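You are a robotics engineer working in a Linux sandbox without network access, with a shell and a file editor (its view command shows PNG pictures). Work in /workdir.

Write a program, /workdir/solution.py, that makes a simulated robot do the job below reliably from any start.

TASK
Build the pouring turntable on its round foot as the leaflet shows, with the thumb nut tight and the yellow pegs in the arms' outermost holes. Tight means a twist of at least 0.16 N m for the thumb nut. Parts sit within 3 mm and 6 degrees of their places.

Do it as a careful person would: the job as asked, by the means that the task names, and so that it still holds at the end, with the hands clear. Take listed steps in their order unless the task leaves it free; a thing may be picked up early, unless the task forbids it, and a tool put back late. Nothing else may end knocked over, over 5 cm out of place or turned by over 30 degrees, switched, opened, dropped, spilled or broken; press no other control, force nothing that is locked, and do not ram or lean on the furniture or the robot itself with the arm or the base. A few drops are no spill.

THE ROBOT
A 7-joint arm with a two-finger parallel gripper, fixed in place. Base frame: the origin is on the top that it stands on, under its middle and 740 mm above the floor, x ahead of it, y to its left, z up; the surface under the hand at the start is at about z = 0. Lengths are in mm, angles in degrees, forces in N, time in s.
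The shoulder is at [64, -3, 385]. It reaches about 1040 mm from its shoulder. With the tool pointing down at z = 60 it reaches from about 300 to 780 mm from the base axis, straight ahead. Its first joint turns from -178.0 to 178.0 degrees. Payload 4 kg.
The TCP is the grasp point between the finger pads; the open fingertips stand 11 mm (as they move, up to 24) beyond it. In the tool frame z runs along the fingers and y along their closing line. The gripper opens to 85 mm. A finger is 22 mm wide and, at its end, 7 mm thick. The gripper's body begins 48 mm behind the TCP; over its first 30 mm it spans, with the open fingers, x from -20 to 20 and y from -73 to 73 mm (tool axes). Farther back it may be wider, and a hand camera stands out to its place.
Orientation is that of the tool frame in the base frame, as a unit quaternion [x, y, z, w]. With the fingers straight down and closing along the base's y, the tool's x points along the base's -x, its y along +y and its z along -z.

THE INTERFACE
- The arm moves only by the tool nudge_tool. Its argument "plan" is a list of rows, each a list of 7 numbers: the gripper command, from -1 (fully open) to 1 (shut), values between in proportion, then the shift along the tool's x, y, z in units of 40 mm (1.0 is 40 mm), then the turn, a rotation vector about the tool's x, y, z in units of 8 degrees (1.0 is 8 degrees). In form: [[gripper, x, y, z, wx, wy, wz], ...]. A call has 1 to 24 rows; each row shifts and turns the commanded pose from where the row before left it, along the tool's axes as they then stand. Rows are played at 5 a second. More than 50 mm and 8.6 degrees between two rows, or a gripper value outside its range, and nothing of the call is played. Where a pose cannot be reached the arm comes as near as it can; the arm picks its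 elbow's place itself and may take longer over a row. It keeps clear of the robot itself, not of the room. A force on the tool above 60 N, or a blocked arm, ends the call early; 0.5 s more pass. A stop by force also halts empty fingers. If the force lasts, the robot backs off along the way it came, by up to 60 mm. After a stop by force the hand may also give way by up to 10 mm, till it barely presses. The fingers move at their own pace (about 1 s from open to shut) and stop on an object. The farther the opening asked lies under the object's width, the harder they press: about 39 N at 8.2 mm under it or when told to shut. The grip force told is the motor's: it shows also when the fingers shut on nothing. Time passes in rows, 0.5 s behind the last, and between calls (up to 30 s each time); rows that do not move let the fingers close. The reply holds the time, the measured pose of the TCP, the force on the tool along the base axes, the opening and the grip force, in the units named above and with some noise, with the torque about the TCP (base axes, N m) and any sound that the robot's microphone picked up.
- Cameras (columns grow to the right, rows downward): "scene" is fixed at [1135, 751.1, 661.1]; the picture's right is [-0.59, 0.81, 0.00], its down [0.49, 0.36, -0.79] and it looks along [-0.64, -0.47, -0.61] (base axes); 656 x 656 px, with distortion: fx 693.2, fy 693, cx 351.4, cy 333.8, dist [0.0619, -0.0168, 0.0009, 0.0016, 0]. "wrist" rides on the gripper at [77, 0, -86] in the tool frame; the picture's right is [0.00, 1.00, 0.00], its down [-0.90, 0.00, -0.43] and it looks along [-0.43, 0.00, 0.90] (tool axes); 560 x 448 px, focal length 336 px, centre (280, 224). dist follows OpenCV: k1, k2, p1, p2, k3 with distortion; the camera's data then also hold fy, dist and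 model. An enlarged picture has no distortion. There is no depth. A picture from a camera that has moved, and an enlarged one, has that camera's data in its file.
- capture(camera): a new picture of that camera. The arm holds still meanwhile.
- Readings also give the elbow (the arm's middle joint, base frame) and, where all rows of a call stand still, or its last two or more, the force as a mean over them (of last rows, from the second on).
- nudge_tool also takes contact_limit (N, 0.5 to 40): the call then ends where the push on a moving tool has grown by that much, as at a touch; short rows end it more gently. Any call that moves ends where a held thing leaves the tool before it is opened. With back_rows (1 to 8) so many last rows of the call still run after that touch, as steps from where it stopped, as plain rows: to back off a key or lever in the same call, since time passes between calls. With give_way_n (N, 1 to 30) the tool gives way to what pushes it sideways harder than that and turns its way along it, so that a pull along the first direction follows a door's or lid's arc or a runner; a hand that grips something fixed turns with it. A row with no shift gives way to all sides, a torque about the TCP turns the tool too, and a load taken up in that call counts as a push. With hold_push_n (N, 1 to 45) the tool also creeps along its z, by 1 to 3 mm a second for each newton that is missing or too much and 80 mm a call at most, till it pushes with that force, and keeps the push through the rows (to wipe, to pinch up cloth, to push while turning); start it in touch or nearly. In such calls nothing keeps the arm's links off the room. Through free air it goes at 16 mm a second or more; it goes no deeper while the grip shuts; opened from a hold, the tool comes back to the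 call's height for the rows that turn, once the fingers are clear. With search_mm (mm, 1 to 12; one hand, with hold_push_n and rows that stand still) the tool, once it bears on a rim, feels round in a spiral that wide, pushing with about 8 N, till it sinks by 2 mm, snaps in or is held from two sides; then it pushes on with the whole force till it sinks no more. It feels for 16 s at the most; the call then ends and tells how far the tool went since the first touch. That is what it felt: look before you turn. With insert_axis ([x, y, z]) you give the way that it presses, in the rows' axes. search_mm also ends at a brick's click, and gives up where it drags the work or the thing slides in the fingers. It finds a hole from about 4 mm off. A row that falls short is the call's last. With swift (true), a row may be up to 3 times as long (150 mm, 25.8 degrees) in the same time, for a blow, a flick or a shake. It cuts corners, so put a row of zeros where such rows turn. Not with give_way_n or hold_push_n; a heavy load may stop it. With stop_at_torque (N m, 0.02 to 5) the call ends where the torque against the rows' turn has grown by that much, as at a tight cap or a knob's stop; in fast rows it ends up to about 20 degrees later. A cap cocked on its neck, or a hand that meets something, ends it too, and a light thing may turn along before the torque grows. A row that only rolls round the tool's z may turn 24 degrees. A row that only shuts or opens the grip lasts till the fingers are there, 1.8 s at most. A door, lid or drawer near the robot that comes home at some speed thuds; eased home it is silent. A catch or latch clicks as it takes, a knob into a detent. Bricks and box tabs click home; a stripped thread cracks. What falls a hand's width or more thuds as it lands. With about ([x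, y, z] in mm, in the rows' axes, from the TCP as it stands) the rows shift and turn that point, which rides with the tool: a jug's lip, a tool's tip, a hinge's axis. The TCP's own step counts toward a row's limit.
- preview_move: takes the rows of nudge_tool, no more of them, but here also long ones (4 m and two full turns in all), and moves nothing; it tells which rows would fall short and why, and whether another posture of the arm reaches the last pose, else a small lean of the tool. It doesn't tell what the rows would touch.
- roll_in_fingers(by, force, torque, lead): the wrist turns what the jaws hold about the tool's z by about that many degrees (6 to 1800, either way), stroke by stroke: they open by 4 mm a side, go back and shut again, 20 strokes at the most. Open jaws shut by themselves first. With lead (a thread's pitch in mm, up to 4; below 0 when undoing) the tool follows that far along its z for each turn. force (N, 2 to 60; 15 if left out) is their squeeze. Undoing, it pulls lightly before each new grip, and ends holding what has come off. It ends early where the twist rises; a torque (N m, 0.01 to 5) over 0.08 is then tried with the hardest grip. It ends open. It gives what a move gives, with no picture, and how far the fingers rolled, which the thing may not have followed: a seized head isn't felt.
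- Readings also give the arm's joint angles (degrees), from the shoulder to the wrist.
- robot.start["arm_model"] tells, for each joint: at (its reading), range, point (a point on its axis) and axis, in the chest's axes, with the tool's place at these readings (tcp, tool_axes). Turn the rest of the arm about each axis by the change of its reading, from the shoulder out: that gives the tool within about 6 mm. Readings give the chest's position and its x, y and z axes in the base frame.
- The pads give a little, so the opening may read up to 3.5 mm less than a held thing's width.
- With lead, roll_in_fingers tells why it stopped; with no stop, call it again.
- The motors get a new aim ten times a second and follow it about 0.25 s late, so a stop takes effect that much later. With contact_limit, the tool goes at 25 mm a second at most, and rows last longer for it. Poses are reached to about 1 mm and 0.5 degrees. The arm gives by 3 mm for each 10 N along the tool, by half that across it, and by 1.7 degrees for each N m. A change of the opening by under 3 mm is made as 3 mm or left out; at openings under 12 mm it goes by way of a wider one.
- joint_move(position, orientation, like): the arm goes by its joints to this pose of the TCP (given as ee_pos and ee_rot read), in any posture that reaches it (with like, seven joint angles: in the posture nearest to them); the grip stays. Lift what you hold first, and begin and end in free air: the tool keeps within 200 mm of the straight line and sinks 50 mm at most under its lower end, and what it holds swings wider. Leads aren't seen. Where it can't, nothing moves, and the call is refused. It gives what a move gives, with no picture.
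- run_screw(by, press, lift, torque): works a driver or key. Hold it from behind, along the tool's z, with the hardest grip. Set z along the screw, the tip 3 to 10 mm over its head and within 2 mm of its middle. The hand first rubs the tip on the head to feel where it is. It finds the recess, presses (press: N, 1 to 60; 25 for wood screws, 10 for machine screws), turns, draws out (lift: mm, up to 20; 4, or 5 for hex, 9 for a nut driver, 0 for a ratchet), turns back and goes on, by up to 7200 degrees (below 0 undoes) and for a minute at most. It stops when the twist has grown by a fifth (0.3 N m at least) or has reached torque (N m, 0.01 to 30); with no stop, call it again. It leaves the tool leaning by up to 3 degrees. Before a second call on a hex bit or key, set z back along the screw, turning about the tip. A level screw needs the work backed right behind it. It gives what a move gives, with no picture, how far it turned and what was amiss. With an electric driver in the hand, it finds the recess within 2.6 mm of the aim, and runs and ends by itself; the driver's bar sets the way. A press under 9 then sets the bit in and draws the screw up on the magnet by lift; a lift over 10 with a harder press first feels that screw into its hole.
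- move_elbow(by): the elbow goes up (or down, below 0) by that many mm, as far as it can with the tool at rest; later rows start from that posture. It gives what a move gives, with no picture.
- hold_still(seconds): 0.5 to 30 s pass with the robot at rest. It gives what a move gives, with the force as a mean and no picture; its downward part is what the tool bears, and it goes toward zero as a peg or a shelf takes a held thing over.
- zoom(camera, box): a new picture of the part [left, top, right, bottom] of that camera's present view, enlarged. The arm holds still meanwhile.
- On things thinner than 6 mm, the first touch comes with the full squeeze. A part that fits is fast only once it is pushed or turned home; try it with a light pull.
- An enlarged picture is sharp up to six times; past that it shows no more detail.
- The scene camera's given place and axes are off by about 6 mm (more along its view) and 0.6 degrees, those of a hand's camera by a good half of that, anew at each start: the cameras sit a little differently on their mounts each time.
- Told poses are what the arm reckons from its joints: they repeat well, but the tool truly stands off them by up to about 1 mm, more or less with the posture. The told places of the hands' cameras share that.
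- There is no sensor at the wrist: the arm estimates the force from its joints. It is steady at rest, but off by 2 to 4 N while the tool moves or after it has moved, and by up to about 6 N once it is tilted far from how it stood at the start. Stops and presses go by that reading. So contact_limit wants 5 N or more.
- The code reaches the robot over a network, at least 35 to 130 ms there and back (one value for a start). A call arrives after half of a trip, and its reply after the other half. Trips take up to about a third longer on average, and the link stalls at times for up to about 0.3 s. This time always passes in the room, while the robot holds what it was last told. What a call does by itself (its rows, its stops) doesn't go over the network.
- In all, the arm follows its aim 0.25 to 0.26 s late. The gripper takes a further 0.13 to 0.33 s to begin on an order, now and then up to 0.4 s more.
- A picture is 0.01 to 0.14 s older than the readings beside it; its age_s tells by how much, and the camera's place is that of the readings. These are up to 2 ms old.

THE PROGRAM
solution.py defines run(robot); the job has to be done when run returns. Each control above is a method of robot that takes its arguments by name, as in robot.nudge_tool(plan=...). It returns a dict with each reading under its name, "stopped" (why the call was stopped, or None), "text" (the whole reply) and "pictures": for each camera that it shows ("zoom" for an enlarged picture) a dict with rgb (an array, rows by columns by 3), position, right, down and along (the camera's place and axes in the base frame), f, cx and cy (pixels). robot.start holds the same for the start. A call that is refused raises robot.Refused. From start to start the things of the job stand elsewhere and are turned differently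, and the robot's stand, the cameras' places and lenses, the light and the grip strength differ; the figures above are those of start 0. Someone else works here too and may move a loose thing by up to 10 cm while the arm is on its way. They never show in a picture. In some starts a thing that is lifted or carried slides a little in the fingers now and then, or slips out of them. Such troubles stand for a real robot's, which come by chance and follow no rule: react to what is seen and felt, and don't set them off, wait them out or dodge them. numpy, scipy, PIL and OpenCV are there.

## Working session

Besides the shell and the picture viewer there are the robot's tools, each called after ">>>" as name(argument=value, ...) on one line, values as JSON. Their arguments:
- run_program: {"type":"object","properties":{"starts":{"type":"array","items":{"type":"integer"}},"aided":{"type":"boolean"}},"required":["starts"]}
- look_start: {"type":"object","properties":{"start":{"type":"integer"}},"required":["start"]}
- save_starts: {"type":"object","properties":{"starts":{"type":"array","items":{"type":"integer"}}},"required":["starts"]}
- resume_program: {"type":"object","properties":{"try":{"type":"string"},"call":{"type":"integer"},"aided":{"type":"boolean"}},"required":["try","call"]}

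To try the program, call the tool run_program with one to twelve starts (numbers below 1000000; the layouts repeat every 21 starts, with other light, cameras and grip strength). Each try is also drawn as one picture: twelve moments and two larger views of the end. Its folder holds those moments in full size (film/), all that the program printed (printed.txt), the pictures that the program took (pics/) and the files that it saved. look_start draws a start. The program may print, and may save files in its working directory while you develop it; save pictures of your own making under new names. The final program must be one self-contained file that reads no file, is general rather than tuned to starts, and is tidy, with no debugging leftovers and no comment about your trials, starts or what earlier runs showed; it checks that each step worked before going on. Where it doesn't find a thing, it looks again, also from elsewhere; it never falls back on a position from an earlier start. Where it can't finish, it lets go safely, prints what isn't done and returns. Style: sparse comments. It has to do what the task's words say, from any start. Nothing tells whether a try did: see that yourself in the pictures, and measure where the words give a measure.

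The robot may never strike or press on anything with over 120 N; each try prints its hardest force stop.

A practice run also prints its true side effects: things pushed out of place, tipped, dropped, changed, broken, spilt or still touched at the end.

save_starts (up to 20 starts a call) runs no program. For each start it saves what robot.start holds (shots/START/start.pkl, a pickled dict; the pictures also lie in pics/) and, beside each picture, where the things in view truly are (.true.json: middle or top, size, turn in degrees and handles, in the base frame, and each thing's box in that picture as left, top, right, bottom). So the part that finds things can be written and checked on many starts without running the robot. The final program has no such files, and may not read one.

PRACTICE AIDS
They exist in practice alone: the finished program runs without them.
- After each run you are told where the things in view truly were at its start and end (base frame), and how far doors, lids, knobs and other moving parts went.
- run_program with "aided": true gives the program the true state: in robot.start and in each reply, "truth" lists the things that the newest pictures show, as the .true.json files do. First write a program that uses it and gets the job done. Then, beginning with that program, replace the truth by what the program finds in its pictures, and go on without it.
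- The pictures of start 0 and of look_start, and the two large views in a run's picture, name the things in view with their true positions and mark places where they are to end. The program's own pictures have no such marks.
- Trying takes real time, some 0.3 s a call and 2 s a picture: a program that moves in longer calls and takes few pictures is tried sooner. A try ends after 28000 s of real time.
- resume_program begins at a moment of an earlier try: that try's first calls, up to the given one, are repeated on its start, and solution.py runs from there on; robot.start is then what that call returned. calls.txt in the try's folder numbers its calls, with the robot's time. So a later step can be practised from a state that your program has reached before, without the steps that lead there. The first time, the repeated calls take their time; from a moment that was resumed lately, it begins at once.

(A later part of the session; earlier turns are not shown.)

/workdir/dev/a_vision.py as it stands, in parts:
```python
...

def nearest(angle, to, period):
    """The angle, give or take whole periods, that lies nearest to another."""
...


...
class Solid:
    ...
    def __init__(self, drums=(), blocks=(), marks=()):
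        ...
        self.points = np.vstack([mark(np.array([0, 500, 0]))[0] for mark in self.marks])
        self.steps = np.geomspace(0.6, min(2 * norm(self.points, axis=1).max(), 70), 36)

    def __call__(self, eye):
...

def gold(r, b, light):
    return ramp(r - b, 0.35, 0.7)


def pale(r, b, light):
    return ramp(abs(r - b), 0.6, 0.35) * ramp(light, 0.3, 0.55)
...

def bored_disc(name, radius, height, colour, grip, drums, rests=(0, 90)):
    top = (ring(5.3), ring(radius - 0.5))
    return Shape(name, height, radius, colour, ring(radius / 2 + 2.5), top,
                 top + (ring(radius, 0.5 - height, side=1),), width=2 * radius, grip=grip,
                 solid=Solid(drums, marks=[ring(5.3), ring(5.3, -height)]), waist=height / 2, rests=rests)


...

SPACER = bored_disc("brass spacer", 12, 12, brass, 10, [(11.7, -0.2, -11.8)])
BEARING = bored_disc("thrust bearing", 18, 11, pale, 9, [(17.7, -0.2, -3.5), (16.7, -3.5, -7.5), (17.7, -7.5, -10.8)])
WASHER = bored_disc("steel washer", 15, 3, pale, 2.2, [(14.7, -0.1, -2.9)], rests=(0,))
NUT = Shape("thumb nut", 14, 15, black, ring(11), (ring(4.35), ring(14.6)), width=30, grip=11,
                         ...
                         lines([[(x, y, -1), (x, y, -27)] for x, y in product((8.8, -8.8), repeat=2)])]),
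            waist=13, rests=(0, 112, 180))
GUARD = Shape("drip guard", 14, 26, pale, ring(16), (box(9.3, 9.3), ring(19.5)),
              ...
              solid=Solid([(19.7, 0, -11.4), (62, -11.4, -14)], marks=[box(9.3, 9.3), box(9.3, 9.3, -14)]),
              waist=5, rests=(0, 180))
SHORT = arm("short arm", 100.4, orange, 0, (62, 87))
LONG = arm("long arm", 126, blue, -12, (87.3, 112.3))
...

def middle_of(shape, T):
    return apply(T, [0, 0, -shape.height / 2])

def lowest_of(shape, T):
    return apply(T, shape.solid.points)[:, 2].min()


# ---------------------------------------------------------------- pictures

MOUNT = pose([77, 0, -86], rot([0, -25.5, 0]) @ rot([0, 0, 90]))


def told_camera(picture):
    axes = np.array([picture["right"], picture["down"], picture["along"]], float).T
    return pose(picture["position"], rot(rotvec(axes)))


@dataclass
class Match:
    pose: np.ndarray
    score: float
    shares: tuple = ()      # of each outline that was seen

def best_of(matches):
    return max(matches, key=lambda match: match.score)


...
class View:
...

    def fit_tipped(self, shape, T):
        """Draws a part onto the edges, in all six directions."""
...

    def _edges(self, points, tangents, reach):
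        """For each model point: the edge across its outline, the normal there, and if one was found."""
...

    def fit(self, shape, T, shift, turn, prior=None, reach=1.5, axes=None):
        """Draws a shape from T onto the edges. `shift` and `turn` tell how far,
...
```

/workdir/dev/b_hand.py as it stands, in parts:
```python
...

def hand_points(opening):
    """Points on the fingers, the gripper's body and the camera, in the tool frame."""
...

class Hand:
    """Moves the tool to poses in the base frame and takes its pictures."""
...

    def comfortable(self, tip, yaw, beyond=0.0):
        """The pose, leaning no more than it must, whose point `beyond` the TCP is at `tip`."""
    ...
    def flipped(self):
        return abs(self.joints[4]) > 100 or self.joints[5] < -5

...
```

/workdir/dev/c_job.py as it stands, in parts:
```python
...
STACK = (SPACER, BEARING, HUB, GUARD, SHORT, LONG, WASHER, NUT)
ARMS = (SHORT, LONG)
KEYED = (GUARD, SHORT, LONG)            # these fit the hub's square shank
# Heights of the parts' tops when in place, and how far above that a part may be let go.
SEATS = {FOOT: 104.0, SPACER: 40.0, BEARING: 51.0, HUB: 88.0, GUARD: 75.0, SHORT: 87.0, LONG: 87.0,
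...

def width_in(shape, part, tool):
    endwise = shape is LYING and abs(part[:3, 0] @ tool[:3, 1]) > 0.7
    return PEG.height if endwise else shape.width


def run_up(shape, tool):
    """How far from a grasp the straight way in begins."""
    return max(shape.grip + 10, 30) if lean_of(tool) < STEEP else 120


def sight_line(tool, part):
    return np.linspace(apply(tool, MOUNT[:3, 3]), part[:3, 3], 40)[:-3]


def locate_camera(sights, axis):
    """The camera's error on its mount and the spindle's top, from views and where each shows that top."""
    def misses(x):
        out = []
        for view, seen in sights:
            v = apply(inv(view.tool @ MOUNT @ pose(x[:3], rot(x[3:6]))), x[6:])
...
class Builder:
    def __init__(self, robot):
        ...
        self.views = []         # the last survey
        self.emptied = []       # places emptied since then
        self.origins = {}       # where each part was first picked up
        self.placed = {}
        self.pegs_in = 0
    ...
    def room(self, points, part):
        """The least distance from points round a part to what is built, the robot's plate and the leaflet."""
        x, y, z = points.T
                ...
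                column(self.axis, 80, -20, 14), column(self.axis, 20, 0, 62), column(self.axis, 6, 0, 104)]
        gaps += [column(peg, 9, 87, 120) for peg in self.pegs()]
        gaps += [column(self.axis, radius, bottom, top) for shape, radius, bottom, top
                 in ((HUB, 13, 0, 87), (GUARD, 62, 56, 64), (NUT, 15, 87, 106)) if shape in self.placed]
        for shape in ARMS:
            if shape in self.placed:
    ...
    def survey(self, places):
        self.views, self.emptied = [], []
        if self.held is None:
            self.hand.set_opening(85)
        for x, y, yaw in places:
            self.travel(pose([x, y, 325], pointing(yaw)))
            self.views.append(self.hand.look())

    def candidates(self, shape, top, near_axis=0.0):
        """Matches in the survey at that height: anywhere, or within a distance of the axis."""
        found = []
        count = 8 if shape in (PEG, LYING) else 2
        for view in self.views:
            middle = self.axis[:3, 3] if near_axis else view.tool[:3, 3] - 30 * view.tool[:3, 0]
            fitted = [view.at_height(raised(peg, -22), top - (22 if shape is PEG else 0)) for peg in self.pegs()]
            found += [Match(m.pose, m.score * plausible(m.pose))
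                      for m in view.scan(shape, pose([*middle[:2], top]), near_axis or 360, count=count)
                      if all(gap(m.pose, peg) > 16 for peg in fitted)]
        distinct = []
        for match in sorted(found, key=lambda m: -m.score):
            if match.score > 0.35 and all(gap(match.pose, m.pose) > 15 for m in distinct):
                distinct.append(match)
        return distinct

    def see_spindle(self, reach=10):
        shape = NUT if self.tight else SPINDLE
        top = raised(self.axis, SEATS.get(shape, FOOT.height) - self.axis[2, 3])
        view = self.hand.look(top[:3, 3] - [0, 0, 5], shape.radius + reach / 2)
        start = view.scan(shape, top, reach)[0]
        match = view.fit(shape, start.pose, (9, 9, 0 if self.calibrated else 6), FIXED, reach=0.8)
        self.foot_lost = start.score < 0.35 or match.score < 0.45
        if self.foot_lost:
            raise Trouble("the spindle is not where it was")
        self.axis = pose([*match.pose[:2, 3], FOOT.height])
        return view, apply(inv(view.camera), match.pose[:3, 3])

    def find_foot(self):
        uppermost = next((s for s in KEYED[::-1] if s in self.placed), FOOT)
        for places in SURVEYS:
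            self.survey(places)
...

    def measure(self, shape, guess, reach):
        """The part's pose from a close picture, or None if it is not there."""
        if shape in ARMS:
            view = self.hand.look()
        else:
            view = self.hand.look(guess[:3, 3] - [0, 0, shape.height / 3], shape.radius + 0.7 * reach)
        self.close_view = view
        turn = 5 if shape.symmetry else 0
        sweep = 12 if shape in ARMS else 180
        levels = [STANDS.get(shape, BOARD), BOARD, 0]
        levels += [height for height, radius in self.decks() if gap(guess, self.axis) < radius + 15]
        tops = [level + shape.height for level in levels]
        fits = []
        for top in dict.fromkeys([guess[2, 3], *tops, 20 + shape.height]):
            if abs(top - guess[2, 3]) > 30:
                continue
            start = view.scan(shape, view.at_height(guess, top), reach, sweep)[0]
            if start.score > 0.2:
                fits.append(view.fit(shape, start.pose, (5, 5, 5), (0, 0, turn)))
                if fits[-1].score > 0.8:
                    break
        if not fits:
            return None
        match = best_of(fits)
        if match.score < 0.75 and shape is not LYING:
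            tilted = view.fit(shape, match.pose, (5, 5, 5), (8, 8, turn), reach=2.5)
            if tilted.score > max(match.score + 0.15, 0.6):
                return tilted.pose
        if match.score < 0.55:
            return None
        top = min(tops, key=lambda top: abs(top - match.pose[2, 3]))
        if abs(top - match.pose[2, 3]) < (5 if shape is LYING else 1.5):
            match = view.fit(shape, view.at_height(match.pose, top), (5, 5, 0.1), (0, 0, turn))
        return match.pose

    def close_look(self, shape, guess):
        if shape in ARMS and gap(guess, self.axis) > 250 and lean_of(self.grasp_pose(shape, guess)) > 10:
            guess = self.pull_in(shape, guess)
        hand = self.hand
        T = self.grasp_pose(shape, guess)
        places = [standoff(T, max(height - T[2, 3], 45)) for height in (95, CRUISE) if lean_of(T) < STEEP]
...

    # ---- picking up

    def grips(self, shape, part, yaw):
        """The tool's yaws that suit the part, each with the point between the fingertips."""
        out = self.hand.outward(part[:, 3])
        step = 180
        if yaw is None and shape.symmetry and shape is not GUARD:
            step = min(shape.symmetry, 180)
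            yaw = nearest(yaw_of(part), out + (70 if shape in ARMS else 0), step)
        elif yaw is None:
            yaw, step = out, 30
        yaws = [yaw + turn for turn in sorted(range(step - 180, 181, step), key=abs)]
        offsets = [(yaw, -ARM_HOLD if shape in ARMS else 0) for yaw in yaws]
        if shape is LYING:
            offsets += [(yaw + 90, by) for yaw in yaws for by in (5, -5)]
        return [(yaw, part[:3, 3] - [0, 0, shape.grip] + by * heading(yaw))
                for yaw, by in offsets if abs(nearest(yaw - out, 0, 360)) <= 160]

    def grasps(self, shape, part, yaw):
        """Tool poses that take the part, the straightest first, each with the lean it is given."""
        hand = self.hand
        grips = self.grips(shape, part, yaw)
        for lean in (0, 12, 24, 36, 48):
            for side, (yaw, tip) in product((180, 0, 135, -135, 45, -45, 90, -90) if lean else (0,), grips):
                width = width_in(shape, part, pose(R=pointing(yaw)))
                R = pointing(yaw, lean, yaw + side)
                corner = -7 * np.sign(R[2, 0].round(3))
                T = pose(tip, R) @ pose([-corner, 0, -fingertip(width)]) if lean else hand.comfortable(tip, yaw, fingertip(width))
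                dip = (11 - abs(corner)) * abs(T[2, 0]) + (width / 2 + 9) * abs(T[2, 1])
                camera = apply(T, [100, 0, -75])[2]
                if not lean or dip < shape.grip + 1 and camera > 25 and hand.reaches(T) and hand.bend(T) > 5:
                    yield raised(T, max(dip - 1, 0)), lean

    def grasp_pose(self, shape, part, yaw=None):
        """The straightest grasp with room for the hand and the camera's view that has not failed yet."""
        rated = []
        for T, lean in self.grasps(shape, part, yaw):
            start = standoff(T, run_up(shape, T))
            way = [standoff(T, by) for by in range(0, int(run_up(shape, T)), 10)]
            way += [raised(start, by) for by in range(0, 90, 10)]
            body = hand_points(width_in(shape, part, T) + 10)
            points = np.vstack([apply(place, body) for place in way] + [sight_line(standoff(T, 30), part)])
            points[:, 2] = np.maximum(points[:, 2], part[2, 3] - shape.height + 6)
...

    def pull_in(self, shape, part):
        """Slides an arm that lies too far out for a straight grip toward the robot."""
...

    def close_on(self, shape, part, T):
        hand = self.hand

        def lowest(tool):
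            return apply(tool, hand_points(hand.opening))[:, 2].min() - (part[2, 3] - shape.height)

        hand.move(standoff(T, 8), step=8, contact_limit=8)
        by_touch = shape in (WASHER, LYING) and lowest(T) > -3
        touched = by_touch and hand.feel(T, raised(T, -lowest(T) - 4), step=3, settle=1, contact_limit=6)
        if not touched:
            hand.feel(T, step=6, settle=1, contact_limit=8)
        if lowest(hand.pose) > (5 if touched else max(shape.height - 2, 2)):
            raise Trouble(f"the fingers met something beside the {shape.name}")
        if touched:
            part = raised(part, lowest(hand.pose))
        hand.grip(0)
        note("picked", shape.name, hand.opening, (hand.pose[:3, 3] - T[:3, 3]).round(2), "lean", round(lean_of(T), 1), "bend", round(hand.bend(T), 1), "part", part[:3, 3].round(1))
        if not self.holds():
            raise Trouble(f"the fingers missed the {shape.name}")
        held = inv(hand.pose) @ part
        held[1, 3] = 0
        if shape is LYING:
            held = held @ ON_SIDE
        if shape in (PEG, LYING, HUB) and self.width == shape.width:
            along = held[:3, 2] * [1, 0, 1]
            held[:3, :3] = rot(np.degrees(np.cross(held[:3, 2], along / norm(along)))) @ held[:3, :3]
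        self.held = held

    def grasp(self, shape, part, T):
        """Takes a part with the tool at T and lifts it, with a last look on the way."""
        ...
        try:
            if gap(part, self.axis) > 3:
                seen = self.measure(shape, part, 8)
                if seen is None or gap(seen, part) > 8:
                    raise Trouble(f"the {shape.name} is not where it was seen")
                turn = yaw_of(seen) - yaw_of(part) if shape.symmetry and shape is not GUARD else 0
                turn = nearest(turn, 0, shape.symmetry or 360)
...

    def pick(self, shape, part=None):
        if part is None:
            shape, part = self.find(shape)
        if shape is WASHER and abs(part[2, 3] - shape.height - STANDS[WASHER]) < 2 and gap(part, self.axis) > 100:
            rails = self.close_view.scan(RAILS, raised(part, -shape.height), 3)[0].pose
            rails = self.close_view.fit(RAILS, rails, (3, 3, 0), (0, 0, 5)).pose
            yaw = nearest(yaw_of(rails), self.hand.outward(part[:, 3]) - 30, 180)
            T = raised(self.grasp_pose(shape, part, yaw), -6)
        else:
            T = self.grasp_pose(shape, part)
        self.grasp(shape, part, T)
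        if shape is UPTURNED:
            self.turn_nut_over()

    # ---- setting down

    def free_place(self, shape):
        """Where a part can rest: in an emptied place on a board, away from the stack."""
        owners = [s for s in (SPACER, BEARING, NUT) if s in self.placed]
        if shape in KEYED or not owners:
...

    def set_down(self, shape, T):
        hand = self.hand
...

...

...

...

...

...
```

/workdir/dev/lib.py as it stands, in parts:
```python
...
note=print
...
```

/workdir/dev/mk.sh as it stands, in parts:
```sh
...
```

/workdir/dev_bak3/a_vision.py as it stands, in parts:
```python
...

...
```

```bash
cd /workdir; python3 - <<'EOF'
import re
p='dev/a_vision.py'; s=open(p).read()

# --- geometry helpers
s=s.replace('''def nearest(angle, to, period):''','''def levelled(T):
    """The pose with its tilt taken out the shortest way."""
    return pose(T[:3, 3], rot(tilt_of(T) * heading(bearing(T[:, 2]) - 90)) @ T[:3, :3])


def nearest(angle, to, period):''')

s=s.replace('''def gold(r, b, light):
    return ramp(r - b, 0.35, 0.7)


''','')
s=s.replace('''def bored_disc(name, radius, height, colour, grip, drums, rests=(0, 90)):
    top = (ring(5.3), ring(radius - 0.5))
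    return Shape(name, height, radius, colour, ring(radius / 2 + 2.5), top,
                 top + (ring(radius, 0.5 - height, side=1),), width=2 * radius, grip=grip,
                 solid=Solid(drums, marks=[ring(5.3), ring(5.3, -height)]), waist=height / 2, rests=rests)
''','''def bored_disc(name, radius, height, colour, grip, rests=(0, 90)):
    top = (ring(5.3), ring(radius - 0.5))
    solid = Solid([(radius - 0.3, -0.2, 0.2 - height)], marks=[ring(5.3), ring(5.3, -height)])
    return Shape(name, height, radius, colour, ring(radius / 2 + 2.5), top,
                 top + (ring(radius, 0.5 - height, side=1),), width=2 * radius, grip=grip,
                 solid=solid, waist=height / 2, rests=rests)
''')
s=s.replace('''brass, 10, [(11.7, -0.2, -11.8)])''','''brass, grip=10)''')
s=s.replace('''pale, 9, [(17.7, -0.2, -3.5), (16.7, -3.5, -7.5), (17.7, -7.5, -10.8)])''','''pale, grip=9)''')
s=s.replace('''pale, 2.2, [(14.7, -0.1, -2.9)], rests=(0,))''','''pale, grip=2.2, rests=(0,))''')
s=s.replace("waist=13, rests=(0, 112, 180))","waist=13, rests=(0, 112))")
s=s.replace("waist=5, rests=(0, 180))\nSHORT","waist=5)\nSHORT")

s=s.replace('''def lowest_of(shape, T):
    return apply(T, shape.solid.points)[:, 2].min()
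''','''def lowest_of(shape, T):
    return apply(T, shape.solid.points)[:, 2].min()


def attitudes(shape, step, yaw=0.0):
    """Ways in which a fallen part may be turned, about its middle; an arm lies along `yaw`."""
    if shape.symmetry == 180:
        turns = [rot([0, 0, yaw + turn]) @ rot(tilt * heading(toward)) @ rot([rest, 0, 0])
                 for turn, rest, tilt in product(range(-12, 13, 4), shape.rests, range(0, 41, 10))
                 for toward in range(0, 360, 90 if tilt else 360)]
    else:
        step = step / 2 if shape.solid.size > 50 else step
        turns = [rot([0, 0, toward]) @ rot([0, tilt, 0]) @ rot([0, 0, spin])
                 for tilt in np.arange(0, max(*shape.rests, 45) + step / 2 + 1, step)
                 for toward in np.arange(0, 360, min(step, 20) / max(np.sin(np.radians(tilt)), 0.01))
                 for spin in range(0, shape.symmetry or 1, 30)]
    return [pose(R=R) @ pose([0, 0, shape.height / 2]) for R in turns]
''')
s=s.replace('''        self.steps = np.geomspace(0.6, min(2 * norm(self.points, axis=1).max(), 70), 36)
''','''        self.size = norm(self.points, axis=1).max()
        self.steps = np.geomspace(0.6, min(2 * self.size, 70), 36)
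''')

a=s.index("    def fit_tipped(self"); b=s.index("    def _edges(self")
s=s[:a]+s[b:]
a=s.index("    def fit(self, shape, T, shift")
s=s[:a]+'''    def _sight(self, shape, T, reach):
        """The misses, in pixels, of a shape at poses near T; which of its points show,
        which have an edge, and how many each outline has."""
        eye = apply(inv(T), self.camera[:3, 3])
        outlines = [o(eye) for o in shape.edges or shape.outlines]
        points, tangents = (np.vstack(v) for v in zip(*outlines))
        edges, normals, visible, found = self._edges(apply(T, points), tangents @ T[:3, :3].T, reach)
        return (lambda T: ((self.project(apply(T, points)) - edges) * normals).sum(1),
                visible, found, [len(p) for p, _ in outlines])

    def fit(self, shape, T, shift, turn, prior=None, reach=1.5, axes=None, others=()):
        """Draws a shape from T onto the edges, here and in other views. `shift` and `turn`
        tell how far, along and about `axes`, it is likely to lie from the prior pose."""
        prior = T if prior is None else prior
        axes = np.eye(3) if axes is None else axes
        sigma = np.maximum(np.r_[shift, turn], 1e-4)
        size = self.pixel_size(T[:3, 3])

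        def placed(x):
            return pose(prior[:3, 3] + axes @ x[:3], rot(axes @ x[3:]) @ prior[:3, :3])

        def misses(x):
            return np.concatenate([miss(placed(x)) for miss in sights])

        x = np.r_[axes.T @ (T[:3, 3] - prior[:3, 3]), axes.T @ rotvec(T[:3, :3] @ prior[:3, :3].T)]
        for span in (reach, reach, 0.7, 0.4, 0.25, 0.25):
            span = round(max(span / size, 2.5))
            sights, *more = zip(*(view._sight(shape, placed(x), span) for view in (self, *others)))
            visible, found, counts = map(np.concatenate, more)
            for _ in range(4):
                miss = misses(x)
                J = np.stack([(misses(x + d) - miss) / 0.01 for d in np.eye(6) * 0.01], 1)
                weight = found * 0.5 / (1 + (miss / max(span / 4, 0.7)) ** 2) ** 2
                x = x - np.linalg.solve(J.T @ (J * weight[:, None]) + np.diag(sigma ** -2),
                                        J.T @ (weight * miss) + x / sigma ** 2)
        hit = found & (abs(misses(x)) < 0.7 + 0.14 / size)
        cuts = np.cumsum(counts)[:-1]
        shares = tuple(h.sum() / v.sum() if v.sum() > 0.15 * len(v) + 3 else np.nan
                       for h, v in zip(np.split(hit, cuts), np.split(visible, cuts)))
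        score = 0.0 if visible.sum() < 30 or np.isnan(shares).all() else float(np.nanmean(shares))
        return Match(placed(x), score, shares)


def scan_pair(views, shape, poses, reach):
    """Each of the poses, shifted to where two views agree that it suits best."""
    eyes = [view.camera[:3, 3] for view in views]
    matches = []
    for pair in zip(*(view.scan_tipped(shape, poses, reach) for view in views)):
        rays = np.array([middle_of(shape, pair[0].pose) - eyes[0], eyes[1] - middle_of(shape, pair[1].pose)])
        lengths = np.linalg.lstsq(rays.T, eyes[1] - eyes[0], rcond=None)[0]
        miss = norm(lengths @ rays - eyes[1] + eyes[0])
        matches.append(Match(shifted(pair[0].pose, (lengths[0] - 1) * rays[0]),
                             (pair[0].score + pair[1].score) / 2 / (1 + (miss / 4) ** 2)))
    return matches


def locate_fallen(views, shape, guess, reach):
    """A part's pose, however it lies, from two views."""
    middle = middle_of(shape, guess)
    starts = []
    for match in ranked(scan_pair(views, shape, [shifted(T, middle) for T in attitudes(shape, 15, yaw_of(guess))], reach)):
        if len(starts) < 8 and all(match.pose[:3, 2] @ T[:3, 2] < 0.96 or gap(match.pose, T) > 8 for T in starts):
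            starts.append(match.pose)
    fits = []
    by = 3 if shape.solid.size > 50 else 6
    for T in starts:
        middle = pose(middle_of(shape, T))
        near = best_of(scan_pair(views, shape, [middle @ pose(R=rot([x, y, 0])) @ inv(middle) @ T
                                                for x, y in product((0, -by, by), repeat=2)], 4))
        match = near
        for _ in range(2):
            match = views[0].fit(whole(shape), match.pose, (5, 5, 5), (8, 8, 8), reach=1.2, others=views[1:])
        fits.append(Match(match.pose, match.score * min(near.score / 0.3, 1), match.shares))
    return best_of(fits)
'''
s=s.replace('''def best_of(matches):
    return max(matches, key=lambda match: match.score)
''','''def ranked(matches):
    return sorted(matches, key=lambda match: -match.score)


def best_of(matches):
    return ranked(matches)[0]
''')
s=s.replace('''def middle_of(shape, T):''','''def whole(shape):
    return replace(shape, edges=(shape.solid,))


def middle_of(shape, T):''')
open(p,'w').write(s)
EOF
cat > dev/t16.py <<'EOF'
exec(open('/workdir/dev/t14.py').read().split("if __name__")[0].replace("def turns","def turns_"))
ims=[]
for run,sh,p,lo,hi,yaw in CASES:
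    vs=[reduce(v,p) for v in closeviews(run,p,lo,hi,12,.9 if sh in ARMS else .6)]
    P=np.array(p,float)
    ang=lambda a,b: np.degrees(np.arccos(np.clip((a.camera[:3,3]-P)@(b.camera[:3,3]-P)/norm(a.camera[:3,3]-P)/norm(b.camera[:3,3]-P),-1,1)))
    prs=sorted([(ang(a,b),i,j) for i,a in enumerate(vs) for j,b in enumerate(vs) if i<j],reverse=True)
    if not prs or prs[0][0]<5: print(run,p,'no pair'); continue
    an,i,j=prs[0]; t=time.time()
    m=locate_fallen((vs[i],vs[j]),sh,upright(P+[3,-2,2+sh.height/2],yaw),20)
    print(run,sh.name,p,f'v{vs[i].n} v{vs[j].n} angle {an:.0f} t={time.time()-t:.1f} score {m.score:.2f}',np.array(m.shares),'tilt',round(tilt_of(m.pose)),'mid',middle_of(sh,m.pose).round(1),'low',lowest_of(sh,m.pose).round(1))
EOF
sed -i 's/^note=print/note=print/; s/for f in (.a_vision.,.b_hand.,.c_job.)))/for f in ("a_vision","b_hand","c_job")))/' dev/lib.py; python3 dev/t16.py
```

```text
021_start1 (252, 330, 12) no pair
021_start1 thrust bearing (310, 238, 17) v110 v121 angle 8 t=1.2 score 0.27 [0.31 0.48] tilt 81 mid [ 267.5  191.3 -123.6] low -141.9
021_start2 thrust bearing (351, 247, 20) v49 v52 angle 76 t=1.2 score 0.38 [0.26 0.5 ] tilt 48 mid [367.2 254.7  20. ] low 3.3
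021_start4 steel washer (277, 302, 8) v54 v59 angle 7 t=0.7 score 0.41 [0.72 0.13] tilt 21 mid [277.3 300.7   7.5] low 0.9
021_start4 steel washer (314, 245, 8) v130 v134 angle 72 t=0.7 score 0.84 [0.83 0.84] tilt 24 mid [312.9 244.2   9.2] low 2.1
021_start4 thumb nut (310, 199, 14) v164 v166 angle 42 t=1.5 score 0.62 [0.62 0.61] tilt 149 mid [313.9 201.1  12.2] low -1.3
021_start5 (301, 126, 9) no pair
021_start5 peg (400, 163, 9) v106 v127 angle 54 t=1.4 score 0.65 [0.82 0.48] tilt 90 mid [400.  163.3   8.9] low -0.1
021_start3 (585, 193, 11) no pair
021_start3 short arm (633, 180, 11) v47 v48 angle 40 t=3.0 score 0.68 [0.36 0.99] tilt 18 mid [634.  178.5  11. ] low -0.1
021_start3 long arm (570, 105, 49) v98 v102 angle 61 t=3.1 score 0.99 [1.   0.97] tilt 160 mid [569.7 104.1  48.8] low 0.1
```

```bash
cd /workdir; python3 - <<'EOF'
p='dev/c_job.py'; s=open(p).read()
def rep(a,b,cnt=1):
    global s
    assert s.count(a)>=1,(a,)
    assert cnt!=1 or s.count(a)==1,(a,s.count(a))
    s=s.replace(a,b)
def block(start,end,new):
    global s
    a=s.index(start); b=s.index(end,a); s=s[:a]+new+s[b:]

rep('''ARMS = (SHORT, LONG)
''','''ARMS = (SHORT, LONG)
DISCS = (SPACER, BEARING, WASHER)       # these are alike from both sides
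''')
block('def width_in(','def run_up(','''def width_in(shape, part, tool):
    endwise = abs(part[:3, 2] @ tool[:3, 1]) > 0.7
    return shape.height if endwise else shape.width


def flipped_over(shape, T):
    return T @ pose([0, 0, -shape.height], rot([180, 0, 0]))


def distinct(matches, least):
    """The matches that score enough, the best first, and one for each place."""
    kept = []
    for match in ranked(matches):
        if match.score > least and all(gap(match.pose, other.pose) > 15 for other in kept):
            kept.append(match)
    return kept


''')
rep('''        self.emptied = []       # places emptied since then
''','''        self.emptied = []       # places emptied since then
        self.standing = []      # tall parts that wait on the boards
''')
rep('''        gaps += [column(peg, 9, 87, 120) for peg in self.pegs()]
''','''        gaps += [column(peg, 9, 87, 120) for peg in self.pegs()]
        gaps += [column(T, 14, 0, T[2, 3]) for T in self.standing
                 if all(gap(T, place) > 40 for place in (part, *self.emptied))]
''')
rep('''"""The least distance from points round a part to what is built, the robot's plate and the leaflet."""''',
    '''"""The least distance from points round a part to what is built or stands in the way."""''')
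block('            self.views.append(self.hand.look())','    def see_spindle(','''            self.views.append(self.hand.look())
        self.standing = [match.pose for shape, count in ((HUB, HUB not in self.placed), (PEG, 4 - self.pegs_in))
                         for match in self.candidates(shape, STANDS.get(shape, BOARD) + shape.height)[:count]
                         if match.score > 0.5]

    def trusted(self, view, matches, z):
        """The matches at about height z, less those that show fitted pegs or are out of bounds."""
        fitted = [view.at_height(raised(peg, -22), z) for peg in self.pegs()]
        return [Match(m.pose, m.score * plausible(m.pose)) for m in matches if all(gap(m.pose, T) > 16 for T in fitted)]

    def candidates(self, shape, top, near_axis=0.0):
        """Upright matches in the survey at that height: anywhere, or within a distance of the axis."""
        found = []
        for view in self.views:
            middle = self.axis[:3, 3] if near_axis else view.tool[:3, 3] - 30 * view.tool[:3, 0]
            matches = view.scan(shape, pose([*middle[:2], top]), near_axis or 360, count=8 if shape is PEG else 2)
            found += self.trusted(view, matches, top - shape.height / 2)
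        return distinct(found, 0.15 if shape in KEYED else 0.35)

    def fallen_candidates(self, shape, level):
        """Matches in the survey for a small part that lies on its side or leans, on the table or a deck."""
        turns = [T for T in attitudes(shape, 30) if tilt_of(T) > 20 and (shape is not PEG or 80 < tilt_of(T) < 100)]
        places = [self.axis[:2, 3] + by for by in product((-60, 60), repeat=2)] if level > 20 else product(
            range(0, 1000, 120), range(70, 540, 120))
        found = []
        for (x, y), view in product(places, self.views):
            middle = np.array([x, y, level + 10])
            if (abs(view.project(middle) - view.centre) < view.size / 2 + 20).all():
                matches = view.scan_tipped(shape, [shifted(T, middle) for T in turns], 60)
                found += self.trusted(view, matches, middle[2])
        return distinct(found, 0.25)

''')
block('    def measure(self','    # ---- picking up','''    def measure(self, shape, guess, reach):
        """Where an upright part is, from a close picture."""
        if shape in ARMS:
            view = self.hand.look()
        else:
            view = self.hand.look(guess[:3, 3] - [0, 0, shape.height / 3], shape.radius + 0.7 * reach)
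        self.close_view = view
        turn = 5 if shape.symmetry else 0
        levels = [STANDS.get(shape, BOARD), BOARD, 0]
        levels += [height for height, radius in self.decks() if gap(guess, self.axis) < radius + 15]
        tops = [level + shape.height for level in levels]
        fits = [Match(guess, 0)]
        for top in dict.fromkeys([guess[2, 3], *tops]):
            if abs(top - guess[2, 3]) > 30:
                continue
            start = view.scan(shape, view.at_height(guess, top), reach, 12 if shape in ARMS else 180)[0]
            if start.score > 0.2:
                fits.append(view.fit(shape, start.pose, (5, 5, 5), (0, 0, turn)))
                if fits[-1].score > 0.8:
                    break
        match = best_of(fits)
        top = min(tops, key=lambda top: abs(top - match.pose[2, 3]))
        if match.score and abs(top - match.pose[2, 3]) < 1.5:
            return Match(view.fit(shape, view.at_height(match.pose, top), (5, 5, 0.1), (0, 0, turn)).pose, match.score)
        return match

    def viewpoints(self, part, first=()):
        """Poses from which to look at a part, the clearest first."""
        hand = self.hand
        around = [pose([*(part[:2, 3] + 110 * heading(yaw)[:2]), CRUISE], pointing(yaw))
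                  for yaw in hand.outward(part[:, 3]) + np.arange(-150, 151, 30)]
        around = [T for T in around if hand.can_take(T)] or [hand.within_reach(T) for T in around]
        return sorted([*first, *around], key=lambda T: -min(
            self.room(apply(T, hand_points(85)), part), self.room(sight_line(T, part), part) + 8, 20))

    def measure_fallen(self, shape, guess):
        """How a part lies, from pictures taken on two sides."""
        hand = self.hand
        places = self.viewpoints(guess)
        second = next((T for T in places if -0.6 < T[:3, 0] @ places[0][:3, 0] < 0.6), places[-1])
        hand.set_opening(85)
        views = []
        for T in (places[0], second):
            self.travel(T)
            views.append(hand.look(middle_of(shape, guess), max(shape.solid.size + 30, 74)))
        match = locate_fallen(views, shape, guess, 25)
        part = flipped_over(shape, match.pose) if shape in DISCS and match.pose[2, 2] < 0 else match.pose
        note("fallen", shape.name, "v", [v.n for v in views], "middle", middle_of(shape, part).round(1), "tilt", round(tilt_of(part)), "toward", round(bearing(part[:, 2])), "low", round(lowest_of(shape, part), 1), "score", round(match.score, 2), np.array(match.shares))
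        return Match(levelled(part) if tilt_of(part) < 4 else part, match.score * (lowest_of(shape, part) > -4))

    def close_look(self, shape, guess):
        """The part's pose, or None if it is not there."""
        hand = self.hand
        match = Match(guess, 0)
        if tilt_of(guess) < 1:
            if shape in ARMS and gap(guess, self.axis) > 250 and lean_of(self.grasp_pose(shape, guess)) > 10:
                guess = self.pull_in(shape, guess)
            T = self.grasp_pose(shape, guess)
            over = [standoff(T, max(height - T[2, 3], 45)) for height in (95, CRUISE) if lean_of(T) < STEEP]
            T = self.viewpoints(guess, over)[0]
            hand.set_opening(85 if shape in ARMS or gap(T, guess) > 100 else shape.width + 30)
            self.travel(hand.within_reach(T))
            match = self.measure(shape, guess, 20)
        may_be_upturned = 180 in shape.rests and shape in self.origins
        if match.score < 0.75 or may_be_upturned:
            fallen = self.measure_fallen(shape, match.pose if match.score > 0.55 else guess)
            if fallen.score > 0.5 and (match.score < 0.55 or tilt_of(fallen.pose) > 1):
                return fallen.pose
        return match.pose if match.score > 0.55 else None

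    def guesses(self, shape):
        """The poses in which the part may lie, the likeliest first."""
        if self.put_by is not None:
            guess, self.put_by = self.put_by, None
            yield guess
        tried = []

        def fresh(matches, count):
            for match in ranked(matches):
                if count and all(gap(match.pose, T) > 12 for T in self.emptied + tried):
                    count -= 1
                    yield match.pose
                    tried.append(match.pose)

        top = STANDS.get(shape, BOARD) + shape.height
        yield from fresh(self.candidates(shape, top), 1)
        tried.clear()
        for places in SURVEYS:
            self.survey(places)
            decks = self.decks()[1:]
            found = self.candidates(shape, top)
            found += [m for level, radius in decks for m in self.candidates(shape, level + shape.height, radius)]
            note("flat", [(m.pose[:3, 3].round().tolist(), round(m.score, 2)) for m in ranked(found)[:4]])
            yield from fresh([m for m in found if m.score > 0.6 or shape in KEYED], 3)
            if shape not in KEYED:
                found += [m for level, _ in [(3, 0), *decks] for m in self.fallen_candidates(shape, level)]
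                note("any", [(middle_of(shape, m.pose).round().tolist(), round(tilt_of(m.pose)), round(m.score, 2)) for m in ranked(found)[:6]])
                yield from fresh(found, 4)

    def find(self, shape):
        for guess in self.guesses(shape):
            part = self.close_look(shape, guess)
            if part is not None and all(norm((part - peg)[:3, 3]) > 12 for peg in self.pegs()):
                return part
        raise Missing(f"the {shape.name} was not found")

''')
block('    def grips(self','    def pull_in(','''    def grips(self, shape, part, yaw):
        """The tool's yaws that suit the part, each with the point to pinch."""
        out = self.hand.outward(part[:, 3])
        level = levelled(part)
        step = 180
        if yaw is None and shape.symmetry and shape is not GUARD:
            step = shape.symmetry
            yaw = nearest(yaw_of(level), out + (70 if shape in ARMS else 0), step)
        elif yaw is None:
            yaw, step = nearest(bearing(part[:, 2]), out, 30) if tilt_of(part) > 1 else out, 30
        hold = -ARM_HOLD if shape in ARMS else 0
        return [(yaw + turn, apply(part, hold * heading(yaw + turn - yaw_of(level)) - [0, 0, shape.waist]))
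                for turn in sorted(range(step - 180, 181, step), key=abs)
                if abs(nearest(yaw + turn - out, 0, 360)) <= 160]

    def grasps(self, shape, part, yaw):
        """Tool poses that take the part, each with how awkward it is, the handiest first."""
        hand = self.hand
        grips = self.grips(shape, part, yaw)
        axis, depth, floor = part[:3, 2], shape.grip - shape.waist, lowest_of(shape, part)
        if tilt_of(part) < 1:
            for yaw, waist in grips:
                yield hand.comfortable(waist - [0, 0, depth], yaw, fingertip(shape.width)), 0
        options = []
        for yaw, waist in grips:
            leans = [(0, 0), (min(tilt_of(part), 55), bearing(-axis))]
            for lean, toward in leans + list(product(range(11, 56, 11), yaw + np.arange(0, 360, 45))):
                R = pointing(yaw, lean, toward)
                width = width_in(shape, part, R)
                askew, aslant = np.degrees(np.arccos(np.clip([abs(axis @ R[:, 1]), -axis @ R[:, 2]], -1, 1)))
                if min(askew, 90 - askew) > 25 or askew < 45 and (shape is HUB or shape in KEYED):
                    continue
                T = pose(waist, R) @ pose([0, 0, depth - fingertip(width)])
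                short = max(floor + 1 - apply(T, hand_points(width + 10)[:48])[:, 2].min(), 0)
                slide = np.clip(short / R[2, 0], -9, 9) if abs(R[2, 0]) > 0.05 else 0
                lift = short - slide * R[2, 0]
                T = raised(T @ pose([slide, 0, 0]), lift)
                aslant = min(aslant, 180 - aslant) if shape in DISCS else aslant
                cost = aslant + 2 * min(askew, 90 - askew) + 30 * (askew < 45) + 4 * lift + lean / 10
                if lift < depth + 2 and hand.can_take(T):
                    options.append((T, cost))
        yield from sorted(options, key=lambda option: option[1])

    def room_for(self, shape, part, T):
        """How much room the hand and the camera's view have on the way to a grasp."""
        start = standoff(T, run_up(shape, T))
        way = [standoff(T, by) for by in range(0, int(run_up(shape, T)), 10)]
        way += [raised(start, by) for by in range(0, 90, 10)]
        body = hand_points(width_in(shape, part, T) + 10)
        points = [apply(place, body) for place in way]
        points = np.vstack(points + [sight_line(standoff(T, 30), part)] * bool(tilt_of(part) < 1))
        points[:, 2] = np.maximum(points[:, 2], lowest_of(shape, part) + 6)
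        return self.room(points, part)

    def grasp_pose(self, shape, part, yaw=None):
        """The handiest grasp that has room and has not failed yet."""
        rated = []
        for T, cost in self.grasps(shape, part, yaw):
            room = self.room_for(shape, part, T)
            failures = sum(gap(T, other) < 8 and abs(T[:3, 1] @ other[:3, 1]) > 0.8 and T[:3, 2] @ other[:3, 2] > 0.95
                           for other in self.failed)
            if room > 4 and not failures or gap(part, self.axis) < 3:
                return T
            rated.append(Match(T, min(room, 4) - cost / 15 - 4 * failures))
        if not rated:
            raise Missing(f"the {shape.name} lies out of reach")
        return best_of(rated).pose

''')
block('    def close_on(','    def grasp(self','''    def close_on(self, shape, part, T):
        hand = self.hand
        floor, waist = lowest_of(shape, part), apply(part, [0, 0, -shape.waist])

        def lowest(tool):
            return apply(tool, hand_points(hand.opening))[:, 2].min() - floor

        hand.move(standoff(T, 8), step=8, contact_limit=8)
        by_touch = shape is WASHER and tilt_of(part) < 1 and lowest(T) > -3
        touched = by_touch and hand.feel(T, raised(T, -lowest(T) - 4), step=3, settle=1, contact_limit=6)
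        if not touched:
            hand.feel(T, step=6, settle=1, contact_limit=8)
        if lowest(hand.pose) > (5 if touched else waist[2] - floor + 1.5):
            raise Trouble(f"the fingers met something beside the {shape.name}")
        if touched:
            part = raised(part, lowest(hand.pose))
        hand.grip(0)
        note("picked", shape.name, hand.opening, (hand.pose[:3, 3] - T[:3, 3]).round(2), "lean", round(lean_of(T), 1), "bend", round(hand.bend(T), 1), "part", part[:3, 3].round(1), "room", round(self.room_for(shape, part, T), 1), "held lean", round(lean_of(inv(part) @ T)))
        if not self.holds():
            raise Trouble(f"the fingers missed the {shape.name}")
        held = inv(hand.pose) @ part
        if shape in DISCS and held[2, 2] > 0:
            held = flipped_over(shape, held)
        pinched, axis = apply(held, [0, 0, -shape.waist]), held[:3, 2]
        squared = axis if shape in ARMS else axis * ([1, 0, 1] if self.width == shape.width else [0, 1, 0])
        self.held = pose(pinched * [1, 0, 1], rot(np.degrees(np.cross(axis, squared / norm(squared))))) @ pose(-pinched) @ held

''')
rep('''            if gap(part, self.axis) > 3:
                seen = self.measure(shape, part, 8)
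                if seen is None or gap(seen, part) > 8:
                    raise Trouble(f"the {shape.name} is not where it was seen")
''','''            if gap(part, self.axis) > 3 and tilt_of(part) < 1:
                match = self.measure(shape, part, 8)
                seen = match.pose
                if match.score < 0.55 or gap(seen, part) > 8:
                    raise Trouble(f"the {shape.name} is not where it was seen")
''')
block('    def pick(self','    # ---- setting down','''    def pick(self, shape, part=None):
        part = self.find(shape) if part is None else part
        out, level = self.hand.outward(part[:, 3]), lowest_of(shape, part)
        flat_washer = shape is WASHER and tilt_of(part) < 1
        if shape in ARMS and tilt_of(part) > 90:
            raise Missing(f"the {shape.name} lies upside down")
        if flat_washer and abs(level - STANDS[WASHER]) < 2 and gap(part, self.axis) > 100:
            rails = self.close_view.scan(RAILS, raised(part, -shape.height), 3)[0].pose
            rails = self.close_view.fit(RAILS, rails, (3, 3, 0), (0, 0, 5)).pose
            T = raised(self.grasp_pose(shape, part, nearest(yaw_of(rails), out - 30, 180)), -6)
        elif flat_washer and abs(level - SEATS[LONG]) < 3 and gap(part, self.axis) > 20:
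            along = nearest(yaw_of(self.placed[LONG]), bearing((part - self.axis)[:, 3]), 90)
            T = self.grasp_pose(shape, part, nearest(along + 90, out, 180))
        else:
            T = self.grasp_pose(shape, part)
        if gap(part, self.axis) > 3 and self.room_for(shape, part, T) < -6:
            raise Missing(f"there is no room for the hand at the {shape.name}")
        self.grasp(shape, part, T)

''')
block('    def set_down(','    # ---- putting in place','''    def put_aside(self, shape):
        """Sets the held part down in a free place: upright, or so that it tips upright, or else on its side."""
        hand = self.hand
        place = self.free_place(shape)
        out = hand.outward(place[:, 3])
        wrist = bearing(-inv(self.held)[:, 2])
        rated = []
        for tilt in (0, 90) if shape is PEG else (0, 15, 30, 40, 90, 105):
            turned = pose(R=rot(tilt * heading(wrist - 90))) @ pose([0, 0, shape.height / 2])
            turned = raised(turned, -shape.height - lowest_of(shape, turned))
            for turn in range(0, 360, 180 if shape in ARMS else 10):
                part = place @ upright([0, 0, 0], turn) @ turned
                T = part @ inv(self.held)
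                room = self.room(np.vstack([apply(raised(T, by), hand_points(self.width + 12)) for by in (6, 40, 80)]), part)
                handy = (part[:3, 2] if tilt > 45 else -T[:3, 2]) @ heading(out + 100)
                rating = 1000 * hand.can_take(T) + 40 * min(room, 8) - tilt + 5 * handy
                rated.append(Match(T, rating - max(abs(nearest(yaw_of(T) - out, 0, 360)) - 120, 0)))
        T = best_of(rated).pose
        self.travel(raised(T, 15))
        if not self.holds():
            raise Trouble(f"the {shape.name} left the fingers")
        hand.feel(raised(T, -4), step=3, settle=1, contact_limit=5)
        note("set down", shape.name, (hand.pose - T)[:3, 3].round(2), (hand.pose @ self.held)[:3, 3].round(1), "tilt", round(tilt_of(hand.pose @ self.held)), "lean", round(lean_of(T)))
        part, self.held = T @ self.held, None
        hand.grip(self.width + 12)
        hand.move(standoff(hand.aim, 55), step=12)
        self.put_by = part if tilt_of(part) > 45 else pose(place[:3, 3], levelled(part)[:3, :3])

    def holds_badly(self, shape):
        if shape is NUT:
            return lean_of(inv(self.held)) > 6 or norm(self.held[:2, 3]) > 3
        return lean_of(inv(self.held)) > STEEP + 5

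''')
rep("attempt % 3 == 2 or lean_of(inv(self.held)) > STEEP + 5:","attempt % 3 == 2 or self.holds_badly(shape):")
rep('''        if self.held is None:
            return False
        if lean_of(inv(self.held)) > STEEP + 5:
''','''        if self.holds_badly(shape):
''')
rep("range(14):","range(20):")
open(p,'w').write(s)

p='dev/b_hand.py'; s=open(p).read()
rep('''    def comfortable(self''','''    def can_take(self, T):
        """Whether the arm reaches a pose with its wrist unflipped and the hand's body clear of low things."""
        aside = np.degrees(np.arcsin(T[:3, 2] @ heading(self.outward(T[:, 3]) + 90)))
        return self.reaches(T) and self.bend(T) + abs(aside) / 2 > 5 and apply(T, BODY)[:, 2].min() > 25

    def comfortable(self''')
rep("return abs(self.joints[4]) > 100 or self.joints[5] < -5","return abs(self.joints[2]) > 60 or abs(self.joints[4]) > 100 or self.joints[5] < -5")
block('def hand_points(','class Hand:','''def slab_points(layers):
    """Points on pairs of slabs, each given by z, half its x, and its inner and outer y."""
    return np.array([(x, side * y, z) for z, wide, inner, outer in layers for side in (1, -1)
                     for x in (-wide, 0, wide) for y in np.linspace(inner, outer, 4)])


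# The gripper's body and the camera, in the tool frame.
BODY = np.vstack([slab_points([(-48, 20, 0, 72), (-62, 20, 0, 72), (-78, 38, 0, 60), (-100, 45, 0, 45)]),
                  list(product((55, 78, 100), (-45, -22, 0, 22, 45), (-75, -90, -105)))])


def finger_points(opening):
    tip, half = fingertip(opening), opening / 2
    return slab_points([(tip, 11, half, half + 8), (tip - 12, 11, half, half + 9), (tip - 24, 11, half, half + 14),
                        (tip - 36, 13, half, half + 24), (tip - 48, 15, half, half + 32), (-36, 18, half, 55 + half / 3)])


def hand_points(opening):
    return np.vstack([finger_points(opening), BODY])


''')
open(p,'w').write(s)
s=open('dev/c_job.py').read(); s=s.replace("hand_points(width + 10)[:48]","finger_points(width + 10)"); open('dev/c_job.py','w').write(s)
s=open('dev/z_debug.py').read(); s=s.replace("(PEG, FOOT, LYING)","(PEG, FOOT)")
s=s.replace("""    m = _fit(self, shape, T, *a, **k)
""","""    m = _fit(self, shape, T, *a, **k)
    if k.get('others'): return m
""")
s+='''_lf = locate_fallen
def locate_fallen(views, shape, guess, reach):
    m = _lf(views, shape, guess, reach)
    _pk.dump((shape.name, guess, [v.n for v in views]), open(f'f{views[0].n:03d}.pkl', 'wb'))
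    for v in views:
        im = v.rgb.astype(np.uint8)
        for u in v.project(apply(m.pose, shape.solid(apply(inv(m.pose), v.camera[:3, 3]))[0]))[::2]:
            if 0 <= u[0] < im.shape[1] - 1 and 0 <= u[1] < im.shape[0] - 1: im[int(round(u[1])), int(round(u[0]))] = (255, 0, 255)
        cv2.putText(im, f'v{v.n} {shape.name} {m.score:.2f}', (5, 22), 0, .8, (0, 255, 0), 2)
        _Im.fromarray(im).save(f'o{v.n:03d}.jpg', quality=90)
    return m
'''
open('dev/z_debug.py','w').write(s)
EOF
sh dev/mk.sh; grep -n "survey\|v0[3-5][0-9] t=" runs/021_start1/log.txt | head -30; ls runs | tail -30 | tr '\n' ' '
```

```text
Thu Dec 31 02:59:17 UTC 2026
016_start3 016_start5 016_start6 016_start8 017_start8 018_start3 019_start10 019_start11 019_start12 019_start13 019_start14 019_start16 020_start17 020_start18 020_start19 020_start21 020_start22 020_start23 020_start24 020_start25 020_start26 020_start27 020_start28 020_start29 021_start0 021_start1 021_start2 021_start3 021_start4 021_start5 
```

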